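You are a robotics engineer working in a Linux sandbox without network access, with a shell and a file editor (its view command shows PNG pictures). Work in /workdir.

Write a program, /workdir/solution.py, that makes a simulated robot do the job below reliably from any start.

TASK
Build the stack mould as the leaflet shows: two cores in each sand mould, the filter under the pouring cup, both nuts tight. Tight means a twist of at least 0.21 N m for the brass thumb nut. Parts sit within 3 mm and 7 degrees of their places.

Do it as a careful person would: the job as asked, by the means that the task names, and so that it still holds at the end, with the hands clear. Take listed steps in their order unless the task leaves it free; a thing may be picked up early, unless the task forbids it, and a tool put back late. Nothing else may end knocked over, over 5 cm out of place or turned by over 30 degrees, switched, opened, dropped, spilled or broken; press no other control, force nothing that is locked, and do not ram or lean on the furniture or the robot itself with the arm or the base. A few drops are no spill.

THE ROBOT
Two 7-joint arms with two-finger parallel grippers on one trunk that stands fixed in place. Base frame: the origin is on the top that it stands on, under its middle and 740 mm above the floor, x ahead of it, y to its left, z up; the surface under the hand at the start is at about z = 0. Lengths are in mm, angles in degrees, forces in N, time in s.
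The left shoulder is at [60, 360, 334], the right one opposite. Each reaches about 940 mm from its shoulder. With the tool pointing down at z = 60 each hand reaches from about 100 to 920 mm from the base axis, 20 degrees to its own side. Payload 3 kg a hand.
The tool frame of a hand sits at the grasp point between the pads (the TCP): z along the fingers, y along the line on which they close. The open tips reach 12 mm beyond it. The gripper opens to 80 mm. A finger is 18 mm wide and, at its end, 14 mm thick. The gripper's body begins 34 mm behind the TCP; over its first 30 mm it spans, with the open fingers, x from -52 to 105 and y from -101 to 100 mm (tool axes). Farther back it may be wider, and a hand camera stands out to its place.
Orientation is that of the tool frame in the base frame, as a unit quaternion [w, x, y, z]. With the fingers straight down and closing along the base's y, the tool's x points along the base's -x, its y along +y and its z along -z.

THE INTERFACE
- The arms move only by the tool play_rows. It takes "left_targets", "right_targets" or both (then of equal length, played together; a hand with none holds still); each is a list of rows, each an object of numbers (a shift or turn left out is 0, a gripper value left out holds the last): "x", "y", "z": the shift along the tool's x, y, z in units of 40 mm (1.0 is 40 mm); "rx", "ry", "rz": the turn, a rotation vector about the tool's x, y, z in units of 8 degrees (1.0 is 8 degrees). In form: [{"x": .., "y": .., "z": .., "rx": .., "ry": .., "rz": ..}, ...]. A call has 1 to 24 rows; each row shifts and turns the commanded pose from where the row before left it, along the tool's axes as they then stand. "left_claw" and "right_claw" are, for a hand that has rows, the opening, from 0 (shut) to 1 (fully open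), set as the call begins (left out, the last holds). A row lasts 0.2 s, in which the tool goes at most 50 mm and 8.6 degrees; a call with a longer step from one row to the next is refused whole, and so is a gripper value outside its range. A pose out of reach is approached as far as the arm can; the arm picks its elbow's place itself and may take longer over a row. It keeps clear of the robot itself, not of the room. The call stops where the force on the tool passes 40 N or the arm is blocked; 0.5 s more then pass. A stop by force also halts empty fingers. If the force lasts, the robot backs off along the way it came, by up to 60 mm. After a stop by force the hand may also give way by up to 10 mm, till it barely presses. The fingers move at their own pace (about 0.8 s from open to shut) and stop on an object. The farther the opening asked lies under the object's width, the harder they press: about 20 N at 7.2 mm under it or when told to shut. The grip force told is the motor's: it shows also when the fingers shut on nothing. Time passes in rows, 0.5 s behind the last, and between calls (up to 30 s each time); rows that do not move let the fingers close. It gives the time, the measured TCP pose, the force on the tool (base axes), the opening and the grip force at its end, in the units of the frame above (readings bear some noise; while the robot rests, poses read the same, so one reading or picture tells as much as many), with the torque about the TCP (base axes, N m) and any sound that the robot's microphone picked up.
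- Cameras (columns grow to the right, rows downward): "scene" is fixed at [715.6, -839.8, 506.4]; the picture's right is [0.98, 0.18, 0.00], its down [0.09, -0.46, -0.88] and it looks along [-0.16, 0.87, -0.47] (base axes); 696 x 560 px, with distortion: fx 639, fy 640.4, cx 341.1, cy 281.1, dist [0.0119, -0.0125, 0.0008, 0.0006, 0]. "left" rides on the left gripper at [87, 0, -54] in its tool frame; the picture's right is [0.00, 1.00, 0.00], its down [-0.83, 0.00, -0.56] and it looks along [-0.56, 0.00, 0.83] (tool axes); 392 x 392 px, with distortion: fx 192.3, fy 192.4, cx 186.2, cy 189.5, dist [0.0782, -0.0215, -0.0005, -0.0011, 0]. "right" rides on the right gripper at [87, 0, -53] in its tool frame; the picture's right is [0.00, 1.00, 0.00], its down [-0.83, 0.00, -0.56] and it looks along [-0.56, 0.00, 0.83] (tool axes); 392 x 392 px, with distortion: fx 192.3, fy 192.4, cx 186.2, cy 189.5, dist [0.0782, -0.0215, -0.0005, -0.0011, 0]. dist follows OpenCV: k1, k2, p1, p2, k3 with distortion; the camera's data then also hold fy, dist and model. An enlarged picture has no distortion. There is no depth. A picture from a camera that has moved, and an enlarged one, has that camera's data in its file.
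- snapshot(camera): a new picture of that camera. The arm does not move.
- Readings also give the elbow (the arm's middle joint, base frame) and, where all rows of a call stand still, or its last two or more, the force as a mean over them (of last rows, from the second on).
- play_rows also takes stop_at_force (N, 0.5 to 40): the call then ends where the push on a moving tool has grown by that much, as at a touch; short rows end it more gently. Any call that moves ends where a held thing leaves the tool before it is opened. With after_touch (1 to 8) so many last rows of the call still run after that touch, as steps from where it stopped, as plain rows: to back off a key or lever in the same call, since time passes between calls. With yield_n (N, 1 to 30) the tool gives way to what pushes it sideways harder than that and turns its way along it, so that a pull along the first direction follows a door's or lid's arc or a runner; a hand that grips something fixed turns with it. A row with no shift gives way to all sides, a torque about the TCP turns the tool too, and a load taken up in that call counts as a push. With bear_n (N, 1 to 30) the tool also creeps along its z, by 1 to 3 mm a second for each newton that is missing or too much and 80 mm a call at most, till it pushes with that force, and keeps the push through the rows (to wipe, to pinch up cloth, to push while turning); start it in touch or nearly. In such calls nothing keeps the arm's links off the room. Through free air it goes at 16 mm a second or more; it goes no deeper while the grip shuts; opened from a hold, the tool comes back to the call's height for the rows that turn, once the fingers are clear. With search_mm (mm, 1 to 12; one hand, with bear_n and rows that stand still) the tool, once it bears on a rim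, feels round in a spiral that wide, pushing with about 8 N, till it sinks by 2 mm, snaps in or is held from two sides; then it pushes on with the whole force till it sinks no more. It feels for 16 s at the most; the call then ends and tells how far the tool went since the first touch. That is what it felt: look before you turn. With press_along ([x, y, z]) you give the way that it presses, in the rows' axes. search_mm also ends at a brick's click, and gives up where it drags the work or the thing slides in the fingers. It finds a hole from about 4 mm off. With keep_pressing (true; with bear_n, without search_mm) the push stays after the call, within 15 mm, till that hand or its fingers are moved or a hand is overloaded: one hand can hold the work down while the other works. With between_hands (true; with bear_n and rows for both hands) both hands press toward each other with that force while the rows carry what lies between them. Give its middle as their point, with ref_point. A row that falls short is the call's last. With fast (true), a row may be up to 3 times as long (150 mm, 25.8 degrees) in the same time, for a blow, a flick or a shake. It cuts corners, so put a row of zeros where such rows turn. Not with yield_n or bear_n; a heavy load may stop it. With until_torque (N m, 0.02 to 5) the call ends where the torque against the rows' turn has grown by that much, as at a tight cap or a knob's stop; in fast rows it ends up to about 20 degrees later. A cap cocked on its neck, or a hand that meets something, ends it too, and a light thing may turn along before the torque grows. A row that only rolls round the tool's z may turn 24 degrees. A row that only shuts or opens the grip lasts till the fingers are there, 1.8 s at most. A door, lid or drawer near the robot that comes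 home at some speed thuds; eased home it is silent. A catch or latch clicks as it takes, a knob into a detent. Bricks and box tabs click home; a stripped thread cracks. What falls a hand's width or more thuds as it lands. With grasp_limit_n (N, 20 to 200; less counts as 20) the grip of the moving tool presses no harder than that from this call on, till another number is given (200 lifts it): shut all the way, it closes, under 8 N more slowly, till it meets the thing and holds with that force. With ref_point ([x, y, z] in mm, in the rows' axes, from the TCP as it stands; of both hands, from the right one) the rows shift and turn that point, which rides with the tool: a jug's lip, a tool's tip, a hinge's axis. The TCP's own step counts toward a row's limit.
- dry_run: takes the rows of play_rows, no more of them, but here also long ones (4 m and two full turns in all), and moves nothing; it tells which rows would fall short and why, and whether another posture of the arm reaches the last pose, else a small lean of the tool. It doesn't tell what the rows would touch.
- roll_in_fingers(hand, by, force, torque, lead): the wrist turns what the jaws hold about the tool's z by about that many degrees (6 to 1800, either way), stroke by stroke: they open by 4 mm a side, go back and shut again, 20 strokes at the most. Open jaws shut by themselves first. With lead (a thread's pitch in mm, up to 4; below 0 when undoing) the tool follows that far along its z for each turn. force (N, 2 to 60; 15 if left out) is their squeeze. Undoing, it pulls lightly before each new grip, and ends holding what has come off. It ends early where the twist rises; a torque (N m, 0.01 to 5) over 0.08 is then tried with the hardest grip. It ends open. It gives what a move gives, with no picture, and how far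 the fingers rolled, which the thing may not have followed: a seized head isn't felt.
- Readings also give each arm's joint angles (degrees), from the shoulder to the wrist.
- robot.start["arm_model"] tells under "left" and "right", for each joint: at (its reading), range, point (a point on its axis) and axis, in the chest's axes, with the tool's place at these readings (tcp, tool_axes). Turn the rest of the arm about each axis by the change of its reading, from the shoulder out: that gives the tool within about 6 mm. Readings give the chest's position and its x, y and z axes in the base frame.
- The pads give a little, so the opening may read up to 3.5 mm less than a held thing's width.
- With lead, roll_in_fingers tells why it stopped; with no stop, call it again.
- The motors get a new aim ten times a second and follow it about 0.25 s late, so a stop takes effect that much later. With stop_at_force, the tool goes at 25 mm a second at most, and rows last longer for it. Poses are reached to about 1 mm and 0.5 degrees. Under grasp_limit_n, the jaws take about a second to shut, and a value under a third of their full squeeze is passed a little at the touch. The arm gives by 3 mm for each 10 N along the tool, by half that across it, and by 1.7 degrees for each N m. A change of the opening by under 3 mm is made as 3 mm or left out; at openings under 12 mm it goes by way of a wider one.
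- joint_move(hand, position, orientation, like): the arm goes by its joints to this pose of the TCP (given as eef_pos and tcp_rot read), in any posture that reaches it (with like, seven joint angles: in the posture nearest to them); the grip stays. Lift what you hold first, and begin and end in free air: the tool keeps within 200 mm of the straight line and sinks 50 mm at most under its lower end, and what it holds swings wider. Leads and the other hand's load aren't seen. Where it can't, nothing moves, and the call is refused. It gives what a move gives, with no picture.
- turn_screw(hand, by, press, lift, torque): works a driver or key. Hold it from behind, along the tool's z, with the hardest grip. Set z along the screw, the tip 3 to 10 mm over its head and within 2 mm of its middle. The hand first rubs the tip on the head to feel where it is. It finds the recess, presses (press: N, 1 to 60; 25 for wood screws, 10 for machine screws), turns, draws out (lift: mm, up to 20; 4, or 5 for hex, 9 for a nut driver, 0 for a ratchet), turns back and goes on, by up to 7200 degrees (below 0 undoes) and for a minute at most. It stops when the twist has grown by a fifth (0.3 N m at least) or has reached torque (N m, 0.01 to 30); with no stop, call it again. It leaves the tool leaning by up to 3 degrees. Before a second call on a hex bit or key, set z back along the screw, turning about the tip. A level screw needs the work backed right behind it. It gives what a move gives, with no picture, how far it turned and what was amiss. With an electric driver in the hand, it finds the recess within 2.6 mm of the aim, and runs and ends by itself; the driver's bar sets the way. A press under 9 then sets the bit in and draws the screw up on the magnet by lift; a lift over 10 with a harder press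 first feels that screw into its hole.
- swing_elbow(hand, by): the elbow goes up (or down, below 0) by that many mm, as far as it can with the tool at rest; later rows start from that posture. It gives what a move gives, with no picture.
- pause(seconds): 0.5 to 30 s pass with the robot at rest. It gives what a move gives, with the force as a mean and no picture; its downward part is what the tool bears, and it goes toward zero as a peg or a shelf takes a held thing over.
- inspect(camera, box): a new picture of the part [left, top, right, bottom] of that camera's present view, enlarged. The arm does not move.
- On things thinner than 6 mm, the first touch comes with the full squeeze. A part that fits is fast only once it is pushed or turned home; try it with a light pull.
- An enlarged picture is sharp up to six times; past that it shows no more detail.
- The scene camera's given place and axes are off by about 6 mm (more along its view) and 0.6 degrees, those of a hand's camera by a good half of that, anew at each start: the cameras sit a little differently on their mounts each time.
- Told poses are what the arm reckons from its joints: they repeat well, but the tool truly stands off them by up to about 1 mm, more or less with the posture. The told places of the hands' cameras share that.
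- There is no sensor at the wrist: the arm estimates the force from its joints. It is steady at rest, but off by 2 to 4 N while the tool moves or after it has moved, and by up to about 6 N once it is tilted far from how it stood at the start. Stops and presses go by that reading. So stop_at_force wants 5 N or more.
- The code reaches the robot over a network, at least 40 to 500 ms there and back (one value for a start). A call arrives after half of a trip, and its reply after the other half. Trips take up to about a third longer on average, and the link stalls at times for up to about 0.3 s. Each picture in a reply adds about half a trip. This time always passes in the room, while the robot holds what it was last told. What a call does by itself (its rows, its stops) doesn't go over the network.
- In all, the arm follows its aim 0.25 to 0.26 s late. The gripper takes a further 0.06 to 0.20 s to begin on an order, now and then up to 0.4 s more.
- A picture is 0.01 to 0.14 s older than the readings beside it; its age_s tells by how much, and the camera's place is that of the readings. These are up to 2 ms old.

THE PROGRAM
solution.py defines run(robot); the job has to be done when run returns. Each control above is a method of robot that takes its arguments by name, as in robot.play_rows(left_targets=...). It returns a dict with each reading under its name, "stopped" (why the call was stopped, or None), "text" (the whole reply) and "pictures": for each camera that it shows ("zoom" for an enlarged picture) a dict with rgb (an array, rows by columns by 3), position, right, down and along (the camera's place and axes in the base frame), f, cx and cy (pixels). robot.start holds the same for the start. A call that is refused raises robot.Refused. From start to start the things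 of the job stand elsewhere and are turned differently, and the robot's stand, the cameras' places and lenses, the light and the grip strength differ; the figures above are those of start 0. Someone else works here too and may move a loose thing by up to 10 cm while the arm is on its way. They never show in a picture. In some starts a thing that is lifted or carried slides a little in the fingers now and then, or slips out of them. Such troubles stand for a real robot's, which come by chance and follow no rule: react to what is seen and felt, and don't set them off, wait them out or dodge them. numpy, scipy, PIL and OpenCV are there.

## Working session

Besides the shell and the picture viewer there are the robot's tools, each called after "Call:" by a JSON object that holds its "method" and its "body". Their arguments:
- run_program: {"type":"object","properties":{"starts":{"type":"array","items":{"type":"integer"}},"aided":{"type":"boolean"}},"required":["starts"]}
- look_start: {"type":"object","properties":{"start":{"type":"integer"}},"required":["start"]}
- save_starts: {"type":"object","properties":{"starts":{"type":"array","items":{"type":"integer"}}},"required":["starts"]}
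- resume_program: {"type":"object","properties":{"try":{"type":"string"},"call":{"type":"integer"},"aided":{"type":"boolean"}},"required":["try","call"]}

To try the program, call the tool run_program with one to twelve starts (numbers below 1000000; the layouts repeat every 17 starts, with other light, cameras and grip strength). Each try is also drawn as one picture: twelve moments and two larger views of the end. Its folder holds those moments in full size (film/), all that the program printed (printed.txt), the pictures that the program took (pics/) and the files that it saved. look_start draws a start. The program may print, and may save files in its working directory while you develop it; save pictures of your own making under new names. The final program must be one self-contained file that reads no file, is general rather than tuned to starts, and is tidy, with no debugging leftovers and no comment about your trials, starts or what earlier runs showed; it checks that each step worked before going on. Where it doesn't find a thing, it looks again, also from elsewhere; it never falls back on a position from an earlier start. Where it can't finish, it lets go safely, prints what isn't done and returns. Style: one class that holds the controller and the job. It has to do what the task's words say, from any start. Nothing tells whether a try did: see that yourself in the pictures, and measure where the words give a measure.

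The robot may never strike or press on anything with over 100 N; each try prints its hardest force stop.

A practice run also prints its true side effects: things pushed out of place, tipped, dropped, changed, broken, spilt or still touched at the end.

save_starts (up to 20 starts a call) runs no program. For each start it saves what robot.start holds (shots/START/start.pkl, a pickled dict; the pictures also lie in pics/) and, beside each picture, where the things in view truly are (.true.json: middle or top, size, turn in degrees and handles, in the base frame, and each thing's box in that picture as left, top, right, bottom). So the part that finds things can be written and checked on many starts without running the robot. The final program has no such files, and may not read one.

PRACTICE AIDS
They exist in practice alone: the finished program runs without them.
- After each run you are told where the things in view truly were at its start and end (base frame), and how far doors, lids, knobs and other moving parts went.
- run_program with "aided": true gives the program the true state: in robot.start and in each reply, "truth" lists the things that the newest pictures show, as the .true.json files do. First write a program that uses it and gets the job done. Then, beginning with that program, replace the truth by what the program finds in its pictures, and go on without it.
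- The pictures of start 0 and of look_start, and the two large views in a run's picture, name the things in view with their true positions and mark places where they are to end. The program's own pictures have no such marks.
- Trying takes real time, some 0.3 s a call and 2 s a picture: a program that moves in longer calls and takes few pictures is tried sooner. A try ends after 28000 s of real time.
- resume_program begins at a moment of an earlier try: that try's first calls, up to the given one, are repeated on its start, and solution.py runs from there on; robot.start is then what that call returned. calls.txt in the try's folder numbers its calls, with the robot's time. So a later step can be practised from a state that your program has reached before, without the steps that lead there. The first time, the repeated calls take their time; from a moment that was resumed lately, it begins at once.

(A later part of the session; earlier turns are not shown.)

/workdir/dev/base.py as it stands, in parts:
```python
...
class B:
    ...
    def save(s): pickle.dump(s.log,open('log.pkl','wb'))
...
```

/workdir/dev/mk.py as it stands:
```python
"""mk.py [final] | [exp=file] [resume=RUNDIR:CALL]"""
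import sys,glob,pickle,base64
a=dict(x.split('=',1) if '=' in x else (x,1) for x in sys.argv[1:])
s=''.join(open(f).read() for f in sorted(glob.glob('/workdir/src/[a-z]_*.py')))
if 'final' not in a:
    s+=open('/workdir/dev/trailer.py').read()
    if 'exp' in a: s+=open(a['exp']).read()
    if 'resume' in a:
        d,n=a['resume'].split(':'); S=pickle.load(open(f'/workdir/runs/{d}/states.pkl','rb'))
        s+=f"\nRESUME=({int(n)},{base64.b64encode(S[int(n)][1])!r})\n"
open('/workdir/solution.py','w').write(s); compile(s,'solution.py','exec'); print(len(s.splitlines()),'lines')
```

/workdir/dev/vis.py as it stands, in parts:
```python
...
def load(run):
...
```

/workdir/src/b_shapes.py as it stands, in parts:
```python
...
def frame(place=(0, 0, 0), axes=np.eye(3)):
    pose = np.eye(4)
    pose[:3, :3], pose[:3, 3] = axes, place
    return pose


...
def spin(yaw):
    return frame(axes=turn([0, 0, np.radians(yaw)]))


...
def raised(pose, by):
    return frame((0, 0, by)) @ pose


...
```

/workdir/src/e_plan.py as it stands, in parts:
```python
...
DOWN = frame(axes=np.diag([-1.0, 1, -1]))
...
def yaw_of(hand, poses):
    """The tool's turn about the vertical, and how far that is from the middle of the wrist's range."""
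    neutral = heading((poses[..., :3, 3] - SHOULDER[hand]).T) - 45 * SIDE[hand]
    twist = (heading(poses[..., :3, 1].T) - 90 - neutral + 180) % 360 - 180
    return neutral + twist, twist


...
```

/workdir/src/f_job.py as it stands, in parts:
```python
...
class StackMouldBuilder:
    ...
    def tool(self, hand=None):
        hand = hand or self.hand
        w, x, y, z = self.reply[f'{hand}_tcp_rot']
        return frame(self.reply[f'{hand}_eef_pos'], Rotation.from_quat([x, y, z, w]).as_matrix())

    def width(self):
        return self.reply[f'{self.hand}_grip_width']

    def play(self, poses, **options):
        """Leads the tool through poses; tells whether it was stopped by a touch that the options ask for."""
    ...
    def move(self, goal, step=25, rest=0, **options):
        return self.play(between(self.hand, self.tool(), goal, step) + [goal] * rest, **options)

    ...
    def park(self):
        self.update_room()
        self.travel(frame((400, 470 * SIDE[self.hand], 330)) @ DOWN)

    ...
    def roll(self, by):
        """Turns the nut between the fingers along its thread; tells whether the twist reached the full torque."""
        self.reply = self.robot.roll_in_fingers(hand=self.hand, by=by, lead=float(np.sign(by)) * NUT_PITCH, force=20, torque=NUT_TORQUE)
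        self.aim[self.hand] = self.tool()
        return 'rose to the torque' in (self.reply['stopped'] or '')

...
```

View /tmp/m.png

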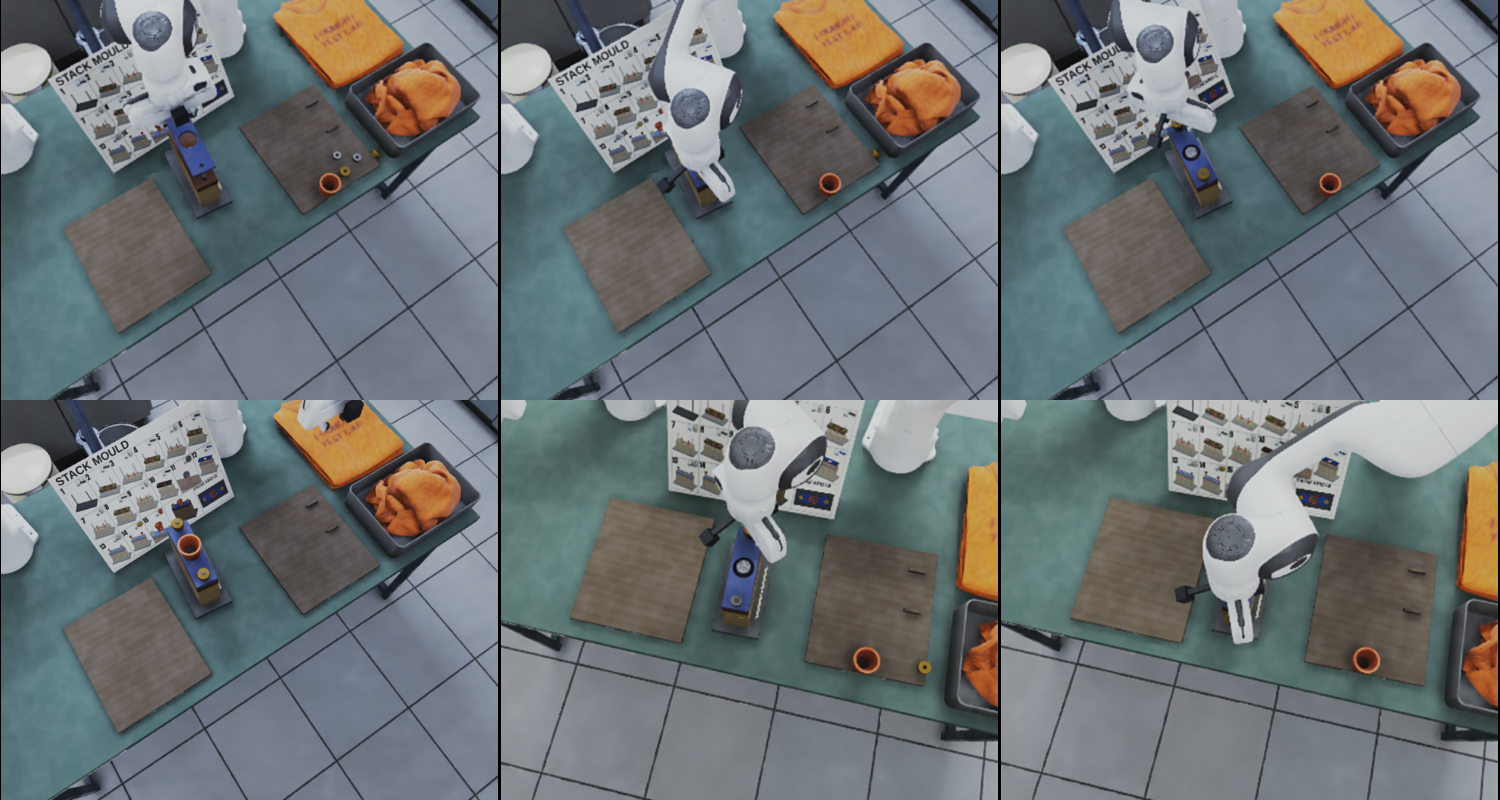

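```bash
cd /workdir; python - <<'E'
from PIL import Image
import glob
fs=[sorted(glob.glob(f'runs/031_start{s}/film/*'))[0] for s in (52,56,60,64,65,53)]
a=[Image.open(f).crop((70,0,570,400)) for f in fs]
w,h=a[0].size
m=Image.new('RGB',(3*w,2*h))
for k,x in enumerate(a): m.paste(x,(k%3*w,k//3*h))
m.save('/tmp/m.png')
E
cat src/d_survey.py
```

```text
# Colours as (log red/green, log blue/green), once the table has been brought to its own entry.
COLOURS = {'table': (-0.22, -0.03), 'board': (0.08, -0.07), 'grey': (-0.02, 0.03), 'white': (9, 9),
           'mould': (0.08, -0.31), 'cover': (0.35, -0.15), 'plate': (-0.17, 0.3), 'nut': (0.23, -0.78), 'cup': (0.6, -0.58)}
LABEL, COVERED = {name: k + 1 for k, name in enumerate(COLOURS)}, 10
LOOKS = {'base': ('grey',), 'mould': ('mould',), 'cover': ('cover',), 'plate': ('plate',), 'core': ('white', 'grey'),
         'filter': ('white', 'grey'), 'collar': ('white', 'grey'), 'nut': ('nut', 'mould'), 'cup': ('cup', 'cover', 'nut', 'mould')}
MAP_CORNER, MAP_SIZE = np.array([0, -700]), (1100, 1500)
LEAFLET_TOP, BIN_RIM, BIN_TOP, PILE_TOP = 280, 77, 105, 40


def tint(image):
    """Two colour ratios and the brightness of each pixel, as logarithms."""
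    r, g, b = cv2.split(np.log(cv2.GaussianBlur(image, (0, 0), 1) + 8))
    return np.dstack([r - g, b - g, g])


def colour_cast(views):
    """How far a camera's colours are off, judged by the green table."""
    pixels = np.vstack([tint(v.image)[::4, ::4, :2].reshape(-1, 2) for v in views])
    return np.median(pixels[(pixels[:, 0] < -0.13) & (pixels[:, 0] + pixels[:, 1] < -0.14)], axis=0) - COLOURS['table']


def label(view, cast):
    """The nearest of COLOURS for each pixel, or 0 on the gripper; greys that outshine the ground count as white."""
    t = tint(view.image)
    labels = 1 + np.argmin([(t[..., 0] - cast[0] - a) ** 2 + (t[..., 1] - cast[1] - b) ** 2 for a, b in COLOURS.values()], axis=0)
    board, grey = labels == LABEL['board'], labels == LABEL['grey']
    if board.any():
        labels[board & (t[..., 0] < np.median(t[board, 0]) - 0.04)] = LABEL['grey']
    ground = np.r_[t[labels == LABEL['table'], 2], t[board, 2] + 0.45, np.median(t[..., 2])]
    labels[(grey | board) & (t[..., 2] > np.median(ground) + 0.15)] = LABEL['white']
    return np.uint8(labels) * (1 - silhouette(view.gripper, view))


def silhouette(thing, view):
    """The pixels that a thing covers in a view."""
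    mask = np.zeros(view.image.shape[:2], np.uint8)
    for hull in thing.solid.hulls:
        pixels, depth = project(view, carry(thing.pose, hull))
        if (depth > 5).sum() > 2:
            cv2.fillConvexPoly(mask, np.int32(16 * cv2.convexHull(np.float32(pixels[depth > 5]))), 1, shift=4)
    return mask


def cut_out(view, thing, size=80):
    """A small square view round a thing, whose image tells which pixels have that thing's colours."""
    pixel, depth = project(view, middle(thing))
    scale = size * depth / view.f / (2.6 * thing.solid.extent + 20)
    warp = np.c_[scale * np.eye(2), size / 2 - scale * pixel]
    labels = cv2.warpAffine(view.labels, warp, (size, size), flags=cv2.INTER_NEAREST)
    mask = ndimage.binary_fill_holes(np.isin(labels, [LABEL[name] for name in LOOKS[thing.kind]]))
    return Record(**{**vars(view), 'f': view.f * scale, 'centre': (view.centre - pixel) * scale + size / 2,
                     'image': np.float32(np.where(labels > 0, mask, 0.5))})


def likeness(thing, cut, play=0):
    """How well a thing's colours fill its silhouette and end there, and the best shift of up to play pixels."""
    inside = silhouette(thing, cut)
    round_it = cv2.dilate(inside, disc(3)) - inside
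    template = np.float32(inside / max(inside.sum(), 1) - round_it / max(round_it.sum(), 1))
    _, score, _, where = cv2.minMaxLoc(cv2.matchTemplate(np.pad(cut.image, play), template, cv2.TM_CCORR))
    return score, np.array(where) - play


def showing(thing, views):
    """Those of the views that have a thing in the picture, the fullest first."""
    def share(view):
        pixels, depth = project(view, corners(thing))
        return np.mean((np.abs(pixels - len(view.image) / 2) < len(view.image) / 2).all(axis=1) & (depth > 30))

    return sorted((view for view in views if share(view) > (0.2 if thing.kind in LONG else 0.6)), key=share, reverse=True)


def axis_turns():
    """Turns that point the z axis all round, about 20 degrees apart; the first leaves it upright."""
    return [turn(np.radians(tip) * np.array([np.cos(a), np.sin(a), 0])) for tip in range(0, 181, 18)
            for a in np.linspace(0, 2 * np.pi, max(1, round(18 * np.sin(np.radians(tip)))), endpoint=False)]


def recognise(kind, place, views, level, others):
    """The best pose for a round part near a place, as a thing with its score: first by colour, then by edges.

    It is taken to stand on the level, on either end; without one, it is tried at all angles and at any height.
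    """
    def centred(axes):
        return part(kind, frame(place, axes) @ frame((0, 0, -HEIGHT[kind] / 2)))

    def matched(axes):
        guess, weights = centred(axes), np.array([1e-4, 1e-4, 0.01 if loose else 100])
        matrix, vector = np.diag(weights), weights * (place + [0, 0, 0 if loose else level - underside(guess)])
        for cut in cuts:
            score, shift = likeness(guess, cut, 12)
            camera = camera_of(cut)
            ray = unit(camera[:3, :3] @ [*(project(cut, place)[0] + shift - cut.centre), cut.f])
            across = max(score, 0) ** 2 * (np.eye(3) - np.outer(ray, ray))
            matrix, vector, guess.score = matrix + across, vector + across @ camera[:3, 3], guess.score + score
        guess.pose[:3, 3] += np.linalg.solve(matrix, vector) - place
        return guess

    loose, cuts = level is None, [cut_out(view, centred(np.eye(3))) for view in views]
    turns = [axes for axes in axis_turns() if (kind not in SYMMETRIC or axes[2, 2] > -0.01) and (loose or abs(axes[2, 2]) > 0.99)]
    guesses = sorted(map(matched, turns), key=lambda g: -g.score)[:5]
    for guess in guesses:
        support = fit(guess, views, (12, 12, 12, 3, 3, 3) if loose else (0, 0, 0, 3, 3, 0.2), 2.5, others)
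        guess.score = (np.mean(support) + np.mean([likeness(guess, cut)[0] for cut in cuts])) / 2 - 0.05 * loose
    return max(guesses, key=lambda g: g.score)


def from_above(views, z, known=()):
    """Lays the views' labels on the level z, as a map of 1 mm cells; where a known thing shows, it is COVERED."""
    out = np.zeros(MAP_SIZE, np.uint8)
    for view in views:
        labels = view.labels.copy()
        labels[cv2.dilate(sum((silhouette(thing, view) for thing in known), 0 * labels), disc(2)) > 0] = COVERED
        cells = np.array([[0, 1, MAP_CORNER[0]], [1, 0, MAP_CORNER[1]], [0, 0, z], [0, 0, 1]])
        lens = np.array([[view.f, 0, view.centre[0]], [0, view.f, view.centre[1]], [0, 0, 1]])
        cv2.warpPerspective(labels, lens @ inv(camera_of(view))[:3] @ cells, MAP_SIZE[::-1], out,
                            cv2.INTER_NEAREST | cv2.WARP_INVERSE_MAP, cv2.BORDER_TRANSPARENT)
    return out


def disc(radius):
    return cv2.getStructuringElement(cv2.MORPH_ELLIPSE, (2 * radius + 1,) * 2)


def opened(mask, radius):
    return cv2.morphologyEx(np.uint8(mask), cv2.MORPH_OPEN, disc(radius)) > 0


def rectangles(mask, length, width):
    """Poses on the level 0 at which a rectangle of this size fills a map's mask and little lies round it."""
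    coarse = cv2.resize(np.float32(mask), None, fx=0.2, fy=0.2, interpolation=cv2.INTER_AREA)
    x, y = 5 * np.mgrid[-29:30, -29:30]
    yaws, scores = np.arange(0, 180, 5), []
    for a in np.radians(yaws):
        beyond = np.maximum(np.abs(x * np.cos(a) + y * np.sin(a)) - length / 2, np.abs(y * np.cos(a) - x * np.sin(a)) - width / 2)
        inside, round_it = beyond < -1, (beyond > 3) & (beyond < 18)
        scores.append(cv2.filter2D(coarse, -1, np.float32(inside / inside.sum() - round_it / round_it.sum())))
    best = np.max(scores, axis=0)
    peaks = np.argwhere((best == ndimage.maximum_filter(best, 9)) & (best > 0.4))
    return [frame((*(MAP_CORNER + 5 * p + 2), 0)) @ spin(yaws[np.argmax([s[tuple(p)] for s in scores])]) for p in peaks]


def spots(mask, ground, smallest, largest):
    """Middles of the patches of a map's mask that have about the right area and lie on the ground."""
    count, patches, stats, middles = cv2.connectedComponentsWithStats(np.uint8(mask))
    for k in range(1, count):
        left, top, w, h, area = stats[k]
        if smallest < area < largest and max(w, h) < 2.2 * np.sqrt(largest):
            window = np.s_[max(top - 12, 0):top + h + 12, max(left - 12, 0):left + w + 12]
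            if ground[window][patches[window] != k].mean() > 0.35:
                yield MAP_CORNER + middles[k][::-1]


def past_table(stations):
    """Map of how far each cell lies past the table's far edge, which is the longest edge of all that is green."""
    green = opened(np.any([from_above(views, 0) == LABEL['table'] for views in stations], axis=0), 5)
    patches = ndimage.label(cv2.dilate(np.uint8(green), np.ones((61, 61))))[0]
    green &= patches == np.bincount(patches[green]).argmax()
    outline = cv2.approxPolyDP(cv2.convexHull(np.int32(np.argwhere(green))), 4, True)[:, 0]
    outward = (np.roll(outline, -1, axis=0) - outline) @ [[0, -1], [1, 0]]
    edge = np.argmax(norm(outward, axis=1) * (unit(outward)[:, 0] > 0.3))
    return (np.moveaxis(np.indices(MAP_SIZE), 0, 2) - outline[edge]) @ unit(outward[edge])


def draw_heights(heights, things):
    """Raises a map of heights to the tops of things."""
    hulls = [carry(thing.pose, hull) for thing in things for hull in thing.solid.hulls]
    tops = np.zeros_like(heights)
    for hull in sorted(hulls, key=lambda h: h[:, 2].max()):
        outline = cv2.convexHull(np.float32(hull[:, :2] - MAP_CORNER))[:, 0, ::-1]
        cv2.fillConvexPoly(tops, np.int32(16 * outline), hull[:, 2].max(), shift=4)
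    return np.maximum(heights, tops)


def height_at(heights, points):
    cells = np.clip(np.int32(np.asarray(points)[..., :2] - MAP_CORNER + 0.5), 0, np.array(MAP_SIZE) - 1)
    return heights[cells[..., 0], cells[..., 1]]


def footprint(things):
    return draw_heights(np.zeros(MAP_SIZE, np.float32), things) > 0


def bounding_box(mask):
    """The smallest rectangle round a map's mask, as a mask."""
    outline = cv2.boxPoints(cv2.minAreaRect(cv2.findNonZero(np.uint8(mask))))
    return cv2.fillConvexPoly(np.zeros(MAP_SIZE, np.uint8), np.int32(16 * outline), 1, shift=4) > 0


def bench_heights(stations, past, long_parts):
    """Map of the height of all that is no part: the boards under the long parts, the bin, the shirts and the leaflet."""
    maps = [from_above(views, 0, long_parts) for views in stations]
    has = {name: np.any([m == k for m in maps], axis=0) for name, k in LABEL.items()}
    heights = np.zeros(MAP_SIZE, np.float32)
    brown = opened(np.any([from_above(views, BOARD_TOP) == LABEL['board'] for views in stations], axis=0) & (past < 0), 4)
    under = footprint([t for t in long_parts if t.kind != 'base'])
    patches = ndimage.label(cv2.dilate(np.uint8(brown | under), disc(3)))[0]
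    for k in np.unique(patches[under]):
        if (brown & (patches == k)).sum() > 10000:
            heights[bounding_box(brown & (patches == k))] = BOARD_TOP
    other = np.any([(m > 0) & (m != COVERED) for m in maps], axis=0) & ~opened(has['table'], 2) & (heights == 0) & ~under & (past < 0)
    patches, count = ndimage.label(opened(other, 32))
    for patch in (patches == k + 1 for k in range(count)):
        patch |= (cv2.dilate(np.uint8(patch), disc(14)) > 0) & bounding_box(patch) & other
        if (has['nut'] | has['cup'])[patch].mean() < 0.1:
            behind_foot = np.cumsum(patch[::-1], axis=0)[::-1][patch]
            heights[patch] = np.minimum(60 + 2.1 * behind_foot, LEAFLET_TOP)
        else:
            whole = cv2.fillConvexPoly(np.uint8(patch), cv2.convexHull(cv2.findNonZero(np.uint8(patch))), 1)
            top = PILE_TOP if has['nut'][patch].mean() > 0.75 else BIN_TOP
            heights = np.maximum(heights, whole * np.minimum(BIN_RIM + 0.6 * cv2.distanceTransform(whole, cv2.DIST_L2, 3), top))
    return draw_heights(heights, [part('stands', t.pose) for t in long_parts if t.kind == 'plate' and t.pose[2, 3] > BOARD_TOP + 5])


def along_sight(views, place, level, z):
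    """The point at height z that the views from one station show where a place on a level would be."""
    eye = camera_of(views[0])[:3, 3]
    return eye + (np.r_[place[:2], level] - eye) * (eye[2] - z) / (eye[2] - level)


def long_sightings(kinds, views, zone, known):
    """What looks like a long part of these kinds in the views from one station, as things with rough poses."""
    seen = from_above(views, 20, known)
    for kind in kinds:
        foot, top = {'base': (0, 15), 'mould': (10, 30), 'cover': (10, 28), 'plate': (20, 26)}[kind]
        for pose in rectangles((seen == LABEL[LOOKS[kind][0]]) & zone, *2 * SHAPES[kind].boxes[0, [1, 3]]):
            yield part(kind, frame((*along_sight(views, pose[:, 3], 20, top)[:2], foot), pose[:3, :3]))


def round_sightings(views, zone, known, floor):
    """What looks like a round part on a floor in the views from one station, as (the kinds it may be, its middle)."""
    seen = from_above(views, floor + 10, [t for t in known if floor == BOARD_TOP or t.kind not in LONG])
    has = {name: (seen == k) & zone for name, k in LABEL.items()}
    ground, neutral = has['table'] | has['board'] | (seen == COVERED) | (floor > BOARD_TOP), has['grey'] | has['white']
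    white = cv2.morphologyEx(np.uint8(has['white']), cv2.MORPH_CLOSE, disc(4))
    for kinds, mask, smallest, largest in ((('cup',), opened(has['cup'], 1), 700, 5000), (('nut',), opened(has['nut'], 2), 200, 1200),
                                           (SYMMETRIC, opened(white, 4), 90, 1200), (SYMMETRIC, opened(neutral, 5), 150, 1400)):
        for place in spots(mask, ground, smallest, largest):
            yield kinds, along_sight(views, place, floor + 10, floor - 3 + 0.55 * HEIGHT[kinds[0]])


def vacant(thing, others):
    """Whether a thing does not stand in the place of one of the others."""
    points = carry(thing.pose, [(x, 0, HEIGHT[thing.kind] / 2) for x in ((-60, 0, 60) if thing.kind in LONG else (0,))])
    return all(distance(t.solid, carry(inv(t.pose), points)).min() > 4
               and (t.kind in LONG or norm(middle(thing) - middle(t)) > 0.6 * t.solid.extent) for t in others)


def sure(thing):
    """Whether a far view is enough to go by for a thing."""
    if thing.kind in LONG:
        return thing.score > 0.55
    return lean(thing.pose) < 0.1 and thing.score > (0.56 if thing.kind in SYMMETRIC else 0.45)


def find_long_parts(stations, zone, known):
    """The loose long parts, besides the known things, that the views from several stations bear out."""
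    guesses = [thing for views in stations for thing in long_sightings(LONG[1:], views, zone, known)]
    for thing in guesses:
        seen = showing(thing, sum(stations, []))
        fit(thing, seen, (0, 0, 5, 8, 8, 0), 9)
        thing.score = np.mean(sorted(fit(thing, seen, (6, 6, 3, 4, 4, 4.2), 4))[-2:] or 0)
    found = []
    for thing in sorted(guesses, key=lambda t: -t.score):
        if thing.score > 0.2 and vacant(thing, known + found):
            found.append(thing)
    return found


def locate(thing, views, others):
    """The best pose for a long part near its rough one; unless that fits well, it is tried propped up on something."""
    tries = []
    for rise, tip, roll in ((0, 0, 0), (10, 0, 0), (-10, 0, 0), (24, 0, 0), (12, 9, 0), (12, -9, 0), (10, 0, 25), (10, 0, -25)):
        tries.append(part(thing.kind, raised(thing.pose, rise) @ pitch(tip) @ rolled(roll)))
        fit(tries[-1], views, (4, 3, 10, 10, 10, 4), 13, others)
        tries[-1].score = np.mean(fit(tries[-1], views, (5, 5, 3, 3, 3, 3), 4, others))
        if tries[-1].score > 0.62:
            break
    return max(tries, key=lambda t: t.score)


def identify(kinds, place, views, ground, others=(), enough=0.62):
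    """The likeliest round part of these kinds near a place; tipped poses are tried unless a standing one scores enough."""
    levels = {0, BOARD_TOP} if place[2] < 60 else set()
    if height_at(ground, place) > BOARD_TOP or not levels:
        levels.add(height_at(ground, place))
    standing = [recognise(kind, place, views, level, others) for kind in kinds for level in levels]
    for thing in standing:
        ring = middle(thing) + [(5, 0, 0), (-5, 0, 0), (0, 5, 0), (0, -5, 0)]
        thing.score -= min(abs(height_at(ground, ring) - underside(thing)).min(), 10) / 40
    best = max(standing, key=lambda t: t.score)
    if best.score > enough:
        return best
    return max([best] + [recognise(kind, place, views, None, others) for kind in kinds], key=lambda t: t.score)


def find_round_parts(stations, zone, floor, ground, known):
    """The round parts on a floor, besides the known things, that the views from several stations bear out."""
    found, tried = [], []
    for kinds, place in [guess for views in stations for guess in round_sightings(views, zone, known, floor)]:
        guess = part(kinds[0], frame(place - (0, 0, HEIGHT[kinds[0]] / 2)))
        if not vacant(guess, known + found) or any(norm(place - p) < 4 for p in tried):
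            continue
        tried.append(place)
        seen = [view for views in stations for view in showing(guess, views)[:1]]
        if seen:
            thing = identify(kinds, place, sorted(seen, key=lambda v: norm(camera_of(v)[:3, 3] - place))[:3], ground)
            if thing.score > 0.36 and vacant(thing, known + found):
                found.append(thing)
    return found
```

View /tmp/m.png

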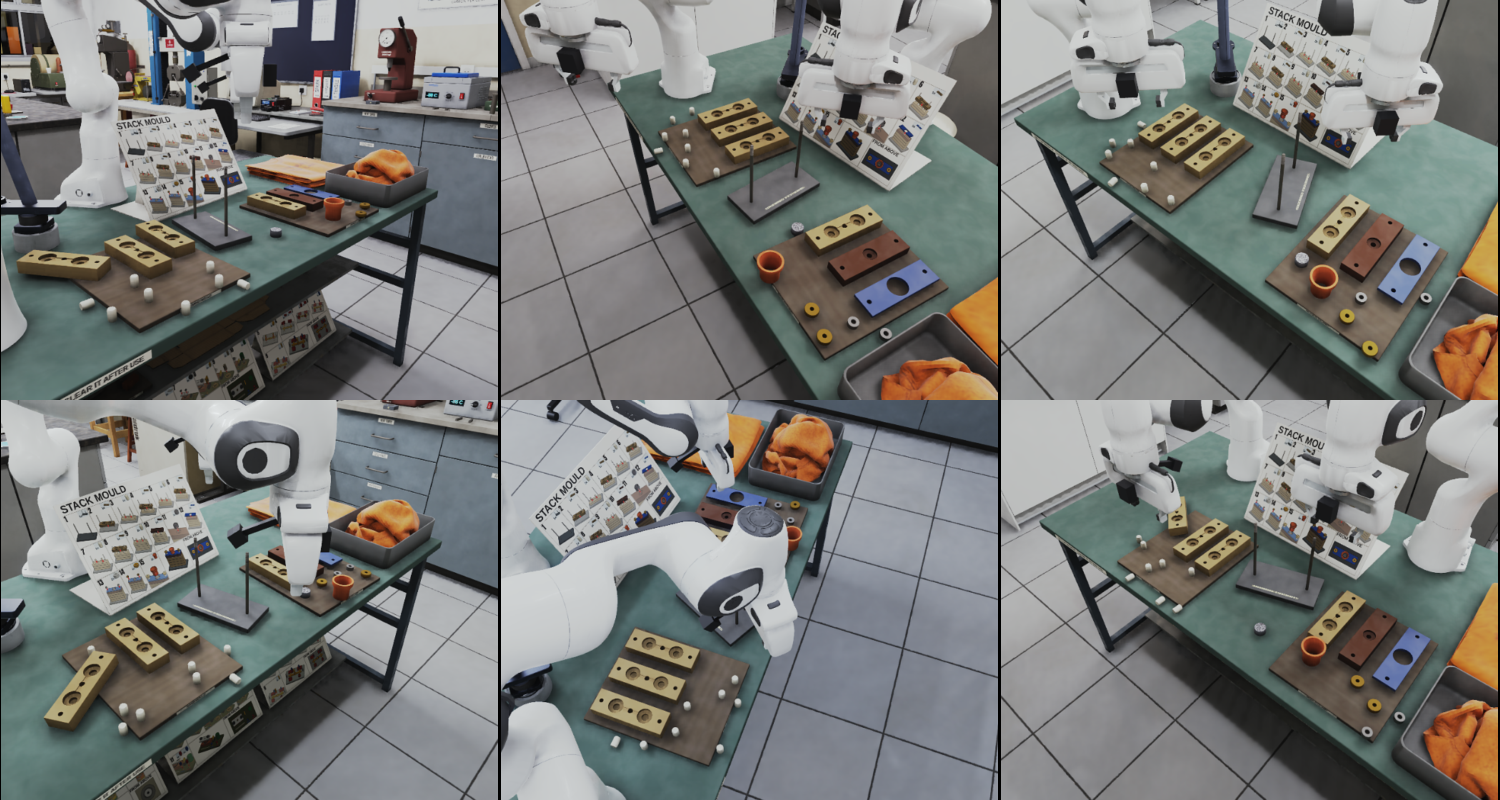

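```bash
cd /workdir; python - <<'E'
import pickle
V,L=pickle.load(open('runs/031_start59/views.pkl','rb'))
for v in V[-14:]:
    print(v['n'],[(t['name'],t['centre'],t['yaw']) for t in v['truth'] if 'nut' in t['name'] or 'collar' in t['name']])
print(V[-1]['truth'][:3])
print([t for v in V for t in v['truth'] if 'nut' in t['name']][-1])
E
grep -n -A3 "SCREW" runs/031_start59/printed.txt | cut -c1-200 | head; grep -h "roll_in" -r runs/029*/printed.txt | head -3 | cut -c1-900
```

```text
585 []
591 []
598 []
600 []
602 []
604 []
610 []
614 []
627 []
630 []
632 []
638 []
641 []
648 []
[{'name': 'mould stack base', 'centre': [430.0, 53.0, 97.0], 'size': [220.0, 110.0, 194.0], 'yaw': 174.0, 'tilt': 0, 'foot_top_z': [0.0, 194.0]}, {'name': 'sand mould', 'centre': [430.0, 52.0, 115.0], 'size': [180.0, 56.0, 28.0], 'yaw': -6.0, 'tilt': 0, 'foot_top_z': [101.0, 129.0]}, {'name': 'white core', 'centre': [467.0, 49.0, 127.0], 'size': [16.0, 16.0, 24.0], 'yaw': -89.0, 'tilt': 0, 'foot_top_z': [115.0, 138.0]}]
584:SCREW call 572
585-      #573 t911 l n10 [504.5  44.2 195.5] e[ 0.3 -0.4  7.6] r0.5 F[ 2. -0.  0.] M[-0.06  0.28 -0.08] w29.3 g20.0 q[ 28  10   7 -24] sag0 stopped in row 6 (left hand): TOUCH 
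586-    roll_in_fingers 1800 t 975.5 [503.9, 45.0, 191.4] elbow [238.9, 370.0, 607.2] q [ -28   24   64  126  -30   47 -209] 1040.0 7 None 
587-    roll_in_fingers 1800 t 1035.4 [503.9, 45.2, 188.3] elbow [239.1, 368.1, 606.9] q [ -27   24   64  126  -31   47 -209] 900.0 6 None 
--
637:SCREW call 619
638-      #620 t1132 l n11 [355.   60.1 195.7] e[ 0.2 -1.5  7. ] r0.3 F[ 1. -1.  1.] M[-0.06  0.12 -0.04] w29.1 g19.8 q[ 15 -10  31 -51] sag2 stopped in row 8 (left hand): TOUCH 
639-    roll_in_fingers 1800 t 1194.8 [354.9, 60.6, 192.1] elbow [83.0, 330.1, 658.0] q [  39   -8    6  151    2   37 -191] 980.0 6 None 
640-    roll_in_fingers 1800 t 1254.3 [354.8, 60.5, 189.2] elbow [84.0, 327.9, 658.0] q [  39   -8    6  152    1   36 -190] 900.0 6 None 
      roll_in_fingers t: 819.6 left_eef_pos: [522.8, 26.4, 192.5] left_tcp_rot: [0.004, 0.943, -0.331, 0.002] left_contact_force: [0.2, -0.6, 0.7] left_mean force: [0.16, -0.61, -0.26] left_moment: [0.1, 0.06, -0.02] left_grip_width: 42.4 left_gripper_force: 0.0 left_joint angles: [-95.6, -21.8, 129.8, 121.4, 23.7, 46.4, -199.2] left_elbow: [138.8, 2
      roll_in_fingers t: 881.7 left_eef_pos: [522.7, 26.5, 189.6] left_tcp_rot: [0.002, 0.968, -0.251, -0.003] left_contact_force: [-0.1, -0.6, 0.3] left_mean force: [-0.25, -0.62, 0.28] left_moment: [0.14, -0.05, -0.12] left_grip_width: 42.4 left_gripper_force: 0.1 left_joint angles: [-94.5, -23.1, 128.4, 121.0, 25.3, 47.3, -190.6] left_elbow: [137.
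      roll_in_fingers t: 916.1 left_eef_pos: [522.5, 26.5, 188.5] left_tcp_rot: [0.0, 0.5, 0.866, 0.0] left_contact_force: [-0.2, -0.2, -0.7] left_mean force: [-0.25, -0.04, -0.68] left_moment: [-0.01, -0.14, -0.04] left_grip_width: 42.7 left_gripper_force: 0.1 left_joint angles: [-76.8, -42.5, 106.6, 118.8, 49.5, 58.4, -56.3] left_elbow: [84.0, 116.Traceback (most recent call last):
  File "<stdin>", line 6, in <module>
IndexError: list index out of range
```

```bash
cd /workdir; python - <<'E'
import pickle,json,glob
V,L=pickle.load(open('runs/031_start59/views.pkl','rb'))
print({t['name'] for v in V for t in v['truth']}, len(V), [v['n'] for v in V][-20:])
for f in glob.glob('shots/8/pics/*true.json'):
    J=json.load(open(f)); print(f,{t['name'] for t in (J if isinstance(J,list) else J['things'])})
E
tail -5 runs/031_start59/calls.txt; grep -n "confirm.*nut" runs/031_start59/printed.txt | tail -2 | cut -c1-220
```

```text
{'blue clamp plate', 'white core', 'mould stack base', 'sand mould', 'foam filter', 'brown cover mould'} 203 [559, 561, 563, 569, 580, 583, 585, 591, 598, 600, 602, 604, 610, 614, 627, 630, 632, 638, 641, 648]
shots/8/pics/000_scene.true.json {'blue clamp plate', 'white core', 'mould stack base', 'sand mould', 'foam filter', 'brown cover mould'}
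shots/8/pics/000_right.true.json {'blue clamp plate', 'white core', 'mould stack base', 'sand mould', 'foam filter', 'brown cover mould'}
shots/8/pics/000_left.true.json {'blue clamp plate', 'white core', 'mould stack base', 'sand mould', 'foam filter', 'brown cover mould'}
680 1376.3 s play_rows
681 1377.7 s play_rows
682 1379.8 s play_rows
683 1381.0 s play_rows
684 1385.0 s play_rows
616:   confirm v193 True nut [599.7 256.2  17.3] yaw -0.0 lean 0.0 s0.00 moved [ 1.1 -6.8 -0. ] sup [0.76] 
618:   confirm v194 True nut [599.6 256.   17.3] yaw 0.0 lean 0.0 s0.00 moved [-0.1 -0.2  0.1] sup [0.2  0.18] 
```

```bash
cd /workdir; cp -r src dev/src_031; cat > dev/x6.py <<'E'
def experiment(s):
    h='left'; s.held=None; R=s.robot
    def st(tag): print(tag,s.tool()[:3,3].round(1),'yaw',round(float(yaw_of(h,s.tool())[0]),1),'q',np.round(s.reply[h+'_joint angles']).astype(int),'t',s.reply['t'],'w',s.width(),s.reply['stopped'],s.reply.get('sound'))
    def steps(n,d,lim=0.8):
        out=[]; 
        for k in range(n):
            s.reply=R.play_rows(left_targets=[{'rz':d/8},{},{}])
            out.append((round(float(yaw_of(h,s.tool())[0])),s.reply['left_moment'][2],round(s.tool()[2,3],1)))
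            if s.reply.get('sound'): print('SOUND',s.reply['sound'])
            if abs(out[-1][1])>lim: break
        print('P',d,' '.join(f'{a}:{b:.2f}' for a,b,c in out),'z',out[0][2],out[-1][2],'g',s.reply['left_gripper_force'])
    st('start')
    s.roll(1800); print(s.reply['text'][-900:]); st('rolled')
    s.opening[h]=42
    t=s.tool(); g=frame(t[:3,3])@spin(yaw_of(h,t)[0]-yaw_of(h,t)[1]+30)@DOWN
    s.move(g,rest=2); st('neutral')
    steps(4,2); steps(4,-2)
    s.reply=R.play_rows(left_targets=[{}]*3,left_claw=0,grasp_limit_n=200); st('grip')
    steps(24,2); steps(30,-3); steps(30,3)
    s.aim[h]=s.tool(); s.play([s.tool()]*3); s.move(raised(s.tool(),100)); s.park(); st('park')
    s.reply=R.play_rows(left_targets=[{'x':-1.2}]*16); print(s.reply['text'][-600:]); st('far')
    s.reply=R.play_rows(left_targets=[{}]); st('zero')
    s.reply=R.play_rows(left_targets=[{'x':1}]*2); st('back80')
    def jm(tag,like,pos=(400,470,330)):
        try:
            s.reply=R.joint_move(hand=h,position=list(pos),orientation=[0,0,1,0],like=like); st(tag)
        except R.Refused as e: print(tag,'REFUSED',e)
    jm('jm park',[-18,0,0,110,0,60,-18]); print(s.reply['text'][-300:])
    jm('jm wound',[150,30,-150,110,0,60,-18])
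    jm('jm unwound',[-18,0,0,110,0,60,-18])
    jm('jm flipped',[-18,0,0,110,160,-20,100])
    jm('jm unflipped',[-18,0,0,110,0,60,-18])
    jm('jm wound far',[-160,-50,160,80,0,60,0],(700,300,330))
    jm('jm unwound far',[5,0,0,110,0,60,0],(660,300,340))
E
python dev/mk.py exp=dev/x6.py resume=031_start59:572; sed -i "s/print('.\\\\n'\*30+'END t'/print(' '*2600+'END t'/" dev/trailer.py; grep -n "END t" dev/trailer.py; python dev/mk.py exp=dev/x6.py resume=031_start59:572
```

```text
1677 lines
97:    print(' '*2600+'END t',s.robot.t,'real',round(time.time()-T0),'left',len(s.steps),'surveys',s.surveys)
1677 lines
```

Call:
{"method": "resume_program", "body": {"try": "031_start59", "call": 576}}

```text
start 59: the program ran to its end; ended at 1232 s after 108 calls; force stops 0; side effects: none; picture: runs/032_start59/film.png
truly, at the start (base frame, mm): mould stack base middle [430.0, 53.0, 97.0], turned 174.0 degrees; sand mould middle [472.0, -354.0, 22.0], turned -58.0 degrees; white core middle [637.0, -345.0, 12.0], turned -131.0 degrees; white core middle [598.0, -298.0, 22.0], turned -180.0 degrees; sand mould middle [465.0, -190.0, 24.0], turned 180.0 degrees; white core middle [618.0, -265.0, 22.0], turned 147.0 degrees; white core middle [633.0, -194.0, 22.0], turned 120.0 degrees; sand mould middle [483.0, -104.0, 24.0], turned 5.0 degrees; white core middle [638.0, -127.0, 22.0], turned -23.0 degrees; white core middle [647.0, -160.0, 22.0], turned 90.0 degrees; sand mould middle [491.0, 276.0, 24.0], turned -174.0 degrees; white core middle [714.0, -280.0, 8.0], turned -90.0 degrees; white core middle [623.0, -78.0, 22.0], turned 178.0 degrees; brown cover mould middle [465.0, 370.0, 22.0], turned 180.0 degrees; foam filter middle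 [580.0, 185.0, 9.0], turned 74.0 degrees; blue clamp plate middle [465.0, 458.0, 24.0], turned 180.0 degrees
truly, at the end (base frame, mm): mould stack base middle [430.0, 53.0, 97.0], turned 174.0 degrees; sand mould middle [430.0, 52.0, 115.0], turned -6.0 degrees; sand mould middle [430.0, 52.0, 87.0], turned 174.0 degrees; sand mould middle [429.0, 52.0, 31.0], turned -6.0 degrees; sand mould middle [429.0, 52.0, 59.0], turned 174.0 degrees; brown cover mould middle [430.0, 53.0, 141.0], turned 174.0 degrees; foam filter middle [430.0, 53.0, 156.0], turned 74.0 degrees; blue clamp plate middle [429.0, 53.0, 157.0], turned 174.0 degrees; spacer collar middle [504.0, 45.0, 167.0], turned 91.0 degrees; spacer collar middle [355.0, 61.0, 167.0], turned -45.0 degrees; pouring cup middle [658.0, 331.0, 36.0], turned -81.0 degrees; brass thumb nut middle [504.0, 45.0, 180.0], turned -54.0 degrees; brass thumb nut middle [647.0, 512.0, 13.0], turned -72.0 degrees; mould clamp board middle [520.0, 370.0, 10.0], turned 90.0 degrees; sand mould board middle [520.0, -190.0, 5.0], turned 90.0 degrees
                                                                                                                                                                                                                                                                                                                                                                                                                                                                                                                                                                                                                                                                                                                                                                                                                                                                                                                                                                                                                                                                                                                                                                                                                                                                                                                                     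                                                                                                                                                                                                                                                                                                                                                                                                                                                                                                                                                                                                                                                                                                                                                                                                                                                                                                                                                                                                                                                                                                                                                                                                                       END t 1232.3 real 2082 left 3 surveys 2
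```

```bash
cd /workdir; cut -c1-1000 runs/032_start59/printed.txt | grep -v "^  *END" | sed 's/  */ /g'
```

```text
start [504. 45.3 188.1] yaw 94.6 q [ -27 24 64 126 -31 47 -209] t 1035.4 w 42.5 None None
 roll_in_fingers 1800 t 1059.8 [504.1, 45.0, 188.0] elbow [216.9, 338.0, 618.9] q [ -16 18 52 127 -20 44 -162] 148.0 3 the twist at the wrist rose to the torque asked for 
t: 1059.8
left_eef_pos: [504.1, 45.0, 188.0]
left_tcp_rot: [0.0, 0.962, -0.275, 0.0]
left_contact_force: [2.2, 2.1, 1.6]
left_mean force: [2.19, 2.18, 1.65]
left_moment: [-0.32, 0.19, -0.09]
left_grip_width: 42.8
left_gripper_force: 0.1
left_joint angles: [-16.3, 17.9, 52.2, 127.0, -20.5, 43.7, -162.2]
left_elbow: [216.9, 338.0, 618.9]
right_eef_pos: [400.3, -470.8, 328.6]
right_tcp_rot: [-0.002, -0.002, 1.0, 0.002]
right_contact_force: [0.6, -0.3, 2.3]
right_mean force: [0.45, -0.33, 2.27]
right_moment: [0.1, -0.1, -0.15]
right_grip_width: 27.5
right_gripper_force: 0.0
right_joint angles: [3.1, -35.8, -19.6, 151.4, -12.6, 63.7, -7.5]
right_elbow: [-60.1, -393.9, 636.0]
chest position: [-0.0, 0.0, 334.0]
chest axes: [[1.0, 0.0, 0.0], [0.0, 1.0, 0.0], [0.0, 0.0, 1.0]]
fingers rolled: 148.0
strokes: 3
stopped: the twist at the wrist rose to the torque asked for
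rolled [504.1 45. 188. ] yaw -211.9 q [ -16 18 52 127 -20 44 -162] t 1059.8 w 42.8 the twist at the wrist rose to the torque asked for None
 #574 t1065 l n23 [504. 45.1 188.6] e[-0.1 0.1 0.6] r0.3 F[3. 0. 0.] M[-0.2 0.25 -0.06] w42.8 g0.2 q[ 7 12 29 -9] sag3 
neutral [504. 45.1 188.6] yaw -50.7 q [ 7 12 29 128 -9 42 -9] t 1065.2 w 42.8 None None
P 2 -52:-0.06 -55:-0.07 -56:-0.02 -59:-0.01 z 188.5 188.5 g 0.0
P -2 -56:-0.06 -55:-0.11 -53:-0.05 -51:-0.10 z 188.5 188.3 g 0.1
grip [504. 45.1 188.2] yaw -50.7 q [ 7 12 29 128 -9 42 -9] t 1077.8 w 29.5 None None
P 2 -52:0.16 -54:-0.04 -56:0.05 -58:0.01 -61:0.06 -62:-0.07 -65:-0.01 -67:-0.21 -68:-0.14 -71:-0.11 -72:-0.01 -74:0.15 -76:0.39 -78:0.28 -80:0.17 -82:0.15 -84:0.05 -86:0.09 -88:0.02 -90:0.00 -92:0.16 -94:0.11 -96:0.14 -98:0.08 z 188.2 188.3 g 20.0
P -3 -96:-0.12 -93:-0.12 -90:-0.17 -86:-0.05 -83:0.17 -81:0.01 -78:-0.14 -75:-0.24 -72:-0.15 -69:-0.40 -66:-0.24 -63:-0.13 -60:-0.09 -57:-0.24 -54:-0.07 -51:-0.09 -48:-0.04 -45:-0.01 -42:-0.02 -39:0.00 -36:0.05 -33:0.07 -30:0.06 -26:-0.03 -23:0.05 -21:-0.03 -17:-0.02 -14:-0.04 -12:-0.03 -8:-0.04 z 188.2 188.1 g 19.9
P 3 -11:-0.08 -14:0.03 -17:-0.04 -20:0.04 -23:-0.05 -26:-0.11 -30:-0.04 -32:0.04 -35:0.01 -39:-0.10 -41:-0.08 -44:-0.02 -47:-0.09 -50:0.03 -53:0.12 -56:0.17 -59:0.28 -62:0.19 -65:0.24 -68:0.27 -71:0.24 -74:0.27 -77:0.37 -80:0.38 -83:0.27 -86:0.28 -89:0.22 -92:0.23 -95:0.03 -98:0.16 z 188.1 188.0 g 20.0
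 #668 t1194 l n3 [504.1 45.4 187.9] e[ 0. 0. -0.1] r0.3 F[ 2. 0. -1.] M[-0.13 0.15 0. ] w41.5 g0.2 q[ 3 13 33 -56] sag3 
 #669 t1196 l n4 [503.9 45. 288.4] e[-0.2 -0.4 0.5] r0.2 F[2. 1. 2.] M[-0.19 -0.01 0. ] w41.5 g0.1 q[ 1 2 34 -62] sag0 
 #670 t1199 l n14 [400.6 469.9 330.3] e[ 0.6 -0.1 0.3] r0.4 F[ 2. 1. -1.] M[-0.36 0.08 0.01] w41.5 g0.1 q[-31 -35 13 -25] sag4 
park [400.6 469.9 330.3] yaw -0.3 q [-31 -35 13 151 8 63 -25] t 1199.3 w 41.5 None None
 hand out of reach, approached as far as the arm can: row 10 (row 10: the arm is stretched; short by 47.0 mm and 0.0 degrees)
right_eef_pos: [400.3, -470.7, 328.6]
right_tcp_rot: [-0.002, -0.002, 1.0, 0.002]
right_contact_force: [0.1, -0.1, 0.9]
right_moment: [0.11, -0.19, -0.18]
right_grip_width: 27.5
right_gripper_force: 0.0
right_joint angles: [3.1, -35.8, -19.6, 151.4, -12.5, 63.7, -7.5]
right_elbow: [-60.1, -393.9, 636.0]
left joints allow a turn about the tool's z of: [200.0, -130.0]
chest position: [-0.0, 0.0, 334.0]
chest axes: [[1.0, -0.0001, 0.0], [0.0001, 1.0, 0.0], [0.0, 0.0, 1.0]]
far [831.4 468.6 330.1] yaw 0.0 q [-12 59 13 27 -12 94 -6] t 1202.8 w 41.5 None None
zero [831.2 468.6 330.2] yaw 0.0 q [-12 59 13 27 -12 94 -6] t 1203.8 w 41.5 None None
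back80 [751.1 469. 329.2] yaw 0.0 q [-23 29 18 80 -9 72 -4] t 1205.5 w 41.5 None None
jm park [399.7 470.3 330.4] yaw 0.1 q [-52 -40 31 151 21 66 -36] t 1208.5 w 41.5 None None
 0.3, 1.0]
right_moment: [0.06, -0.1, -0.15]
right_grip_width: 27.5
right_gripper_force: 0.1
right_joint angles: [3.1, -35.8, -19.6, 151.4, -12.6, 63.7, -7.6]
right_elbow: [-60.1, -393.9, 636.0]
chest position: [-0.0, 0.0, 334.0]
chest axes: [[1.0, 0.0001, 0.0], [-0.0001, 1.0, 0.0], [0.0, 0.0, 1.0]]
jm wound [400. 470.1 330.4] yaw 0.2 q [ 97 61 -127 148 45 83 -57] t 1214.8 w 41.5 None None
jm unwound [400. 470.1 330.1] yaw 0.2 q [-52 -40 31 151 21 66 -36] t 1220.6 w 41.5 None None
jm flipped [400.1 470. 330.1] yaw 0.2 q [-54 -40 32 151 22 67 -37] t 1221.7 w 41.5 None None
jm unflipped [399.9 470.2 330.1] yaw 0.2 q [-53 -40 32 151 22 66 -36] t 1222.7 w 41.5 None None
jm wound far [700. 300.3 330. ] yaw -0.1 q [-149 -19 151 96 10 67 -1] t 1227.0 w 41.5 None None
jm unwound far [660.1 300.4 340. ] yaw -0.2 q [ 6 9 0 106 0 65 5] t 1232.3 w 41.5 None None
 
```

```bash
cd /workdir
grep -n -E "(held|seated) v.*nut" runs/031_start59/printed.txt | cut -c1-120; python - <<'E'
import pickle,cv2,numpy as np
V,L=pickle.load(open('/workdir/runs/031_start59/views.pkl','rb'))
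ims=[cv2.imdecode(v['png'],1)[...,::-1] for v in V if v['n'] in (569,580,627)]
cv2.imwrite('/tmp/m.png',np.hstack([cv2.resize(i,(450,450)) for i in ims]))
E
grep -n "nut" src/b_shapes.py
```

```text
578:   held v186 turn 0.3 shift [-0.53 -0.08 -0.16] sup [0.87] nut [503.1  44.5 222.7] yaw -0.3 lean 0.5 s0.00 
592:   seated v187 True nut [503.7  45.2 180.5] yaw 174.0 lean 0.0 s0.00 off [-0.4  0.5  0.2] sup [0.79] 
604:   held v190 turn 0.0 shift [-0.44 -0.08  0.26] sup [0.84] nut [598.2 262.8  48.8] yaw 24.5 lean 27.8 s0.00 
624:   held v195 turn 0.5 shift [-0.07 -0.19  0.04] sup [0.88] nut [355.   61.7 224.6] yaw 0.0 lean 0.6 s0.00 
629:   held v196 turn 0.3 shift [-0.1  -0.04  0.  ] sup [0.91] nut [355.   61.3 201.3] yaw 0.0 lean 1.0 s0.00 
645:   seated v197 True nut [354.7  60.5 181.1] yaw 174.0 lean 0.0 s0.00 off [ 0.1 -0.5  0. ] sup [0.77] 
36:    'nut': shape(cones=lathe([(0, 8.5), (4.8, 8.5), (4.8, 14.7), (14.6, 14.3)]),
```

View /tmp/m.png

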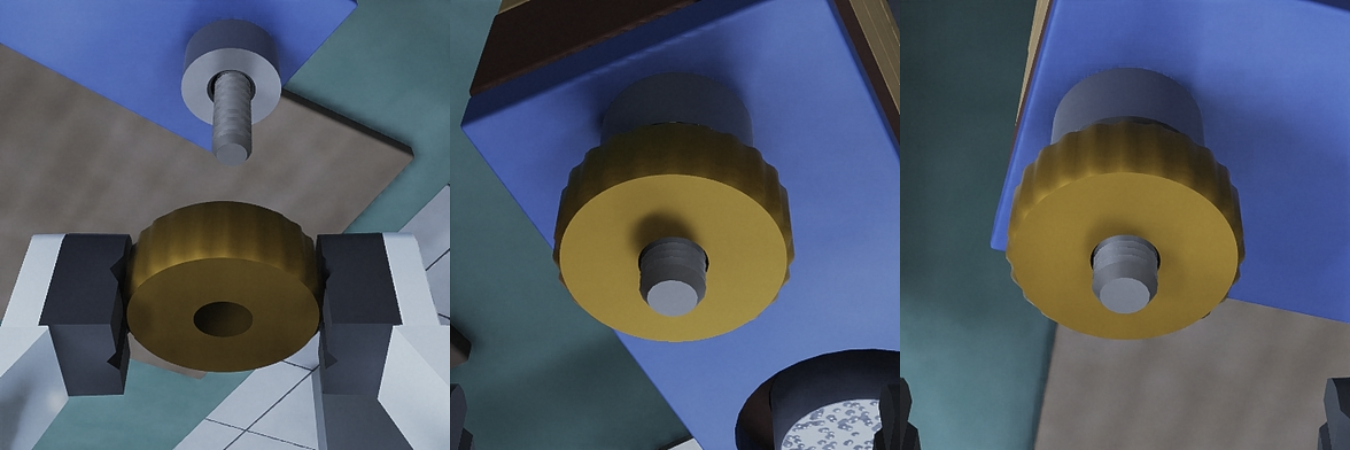

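```bash
cd /workdir; sed -i "s/print(' '\*2600+'END t'/print('END t'/" dev/trailer.py; cat > dev/x7.py <<'E'
def experiment(s):
    s.held=None; R=s.robot
    for tq in TQ: s.reply=R.roll_in_fingers(hand='left',by=1800,lead=1.25,force=20,torque=tq)
TQ=(0.34,)
E
python dev/mk.py exp=dev/x7.py resume=031_start59:572
```

```text
1647 lines
```

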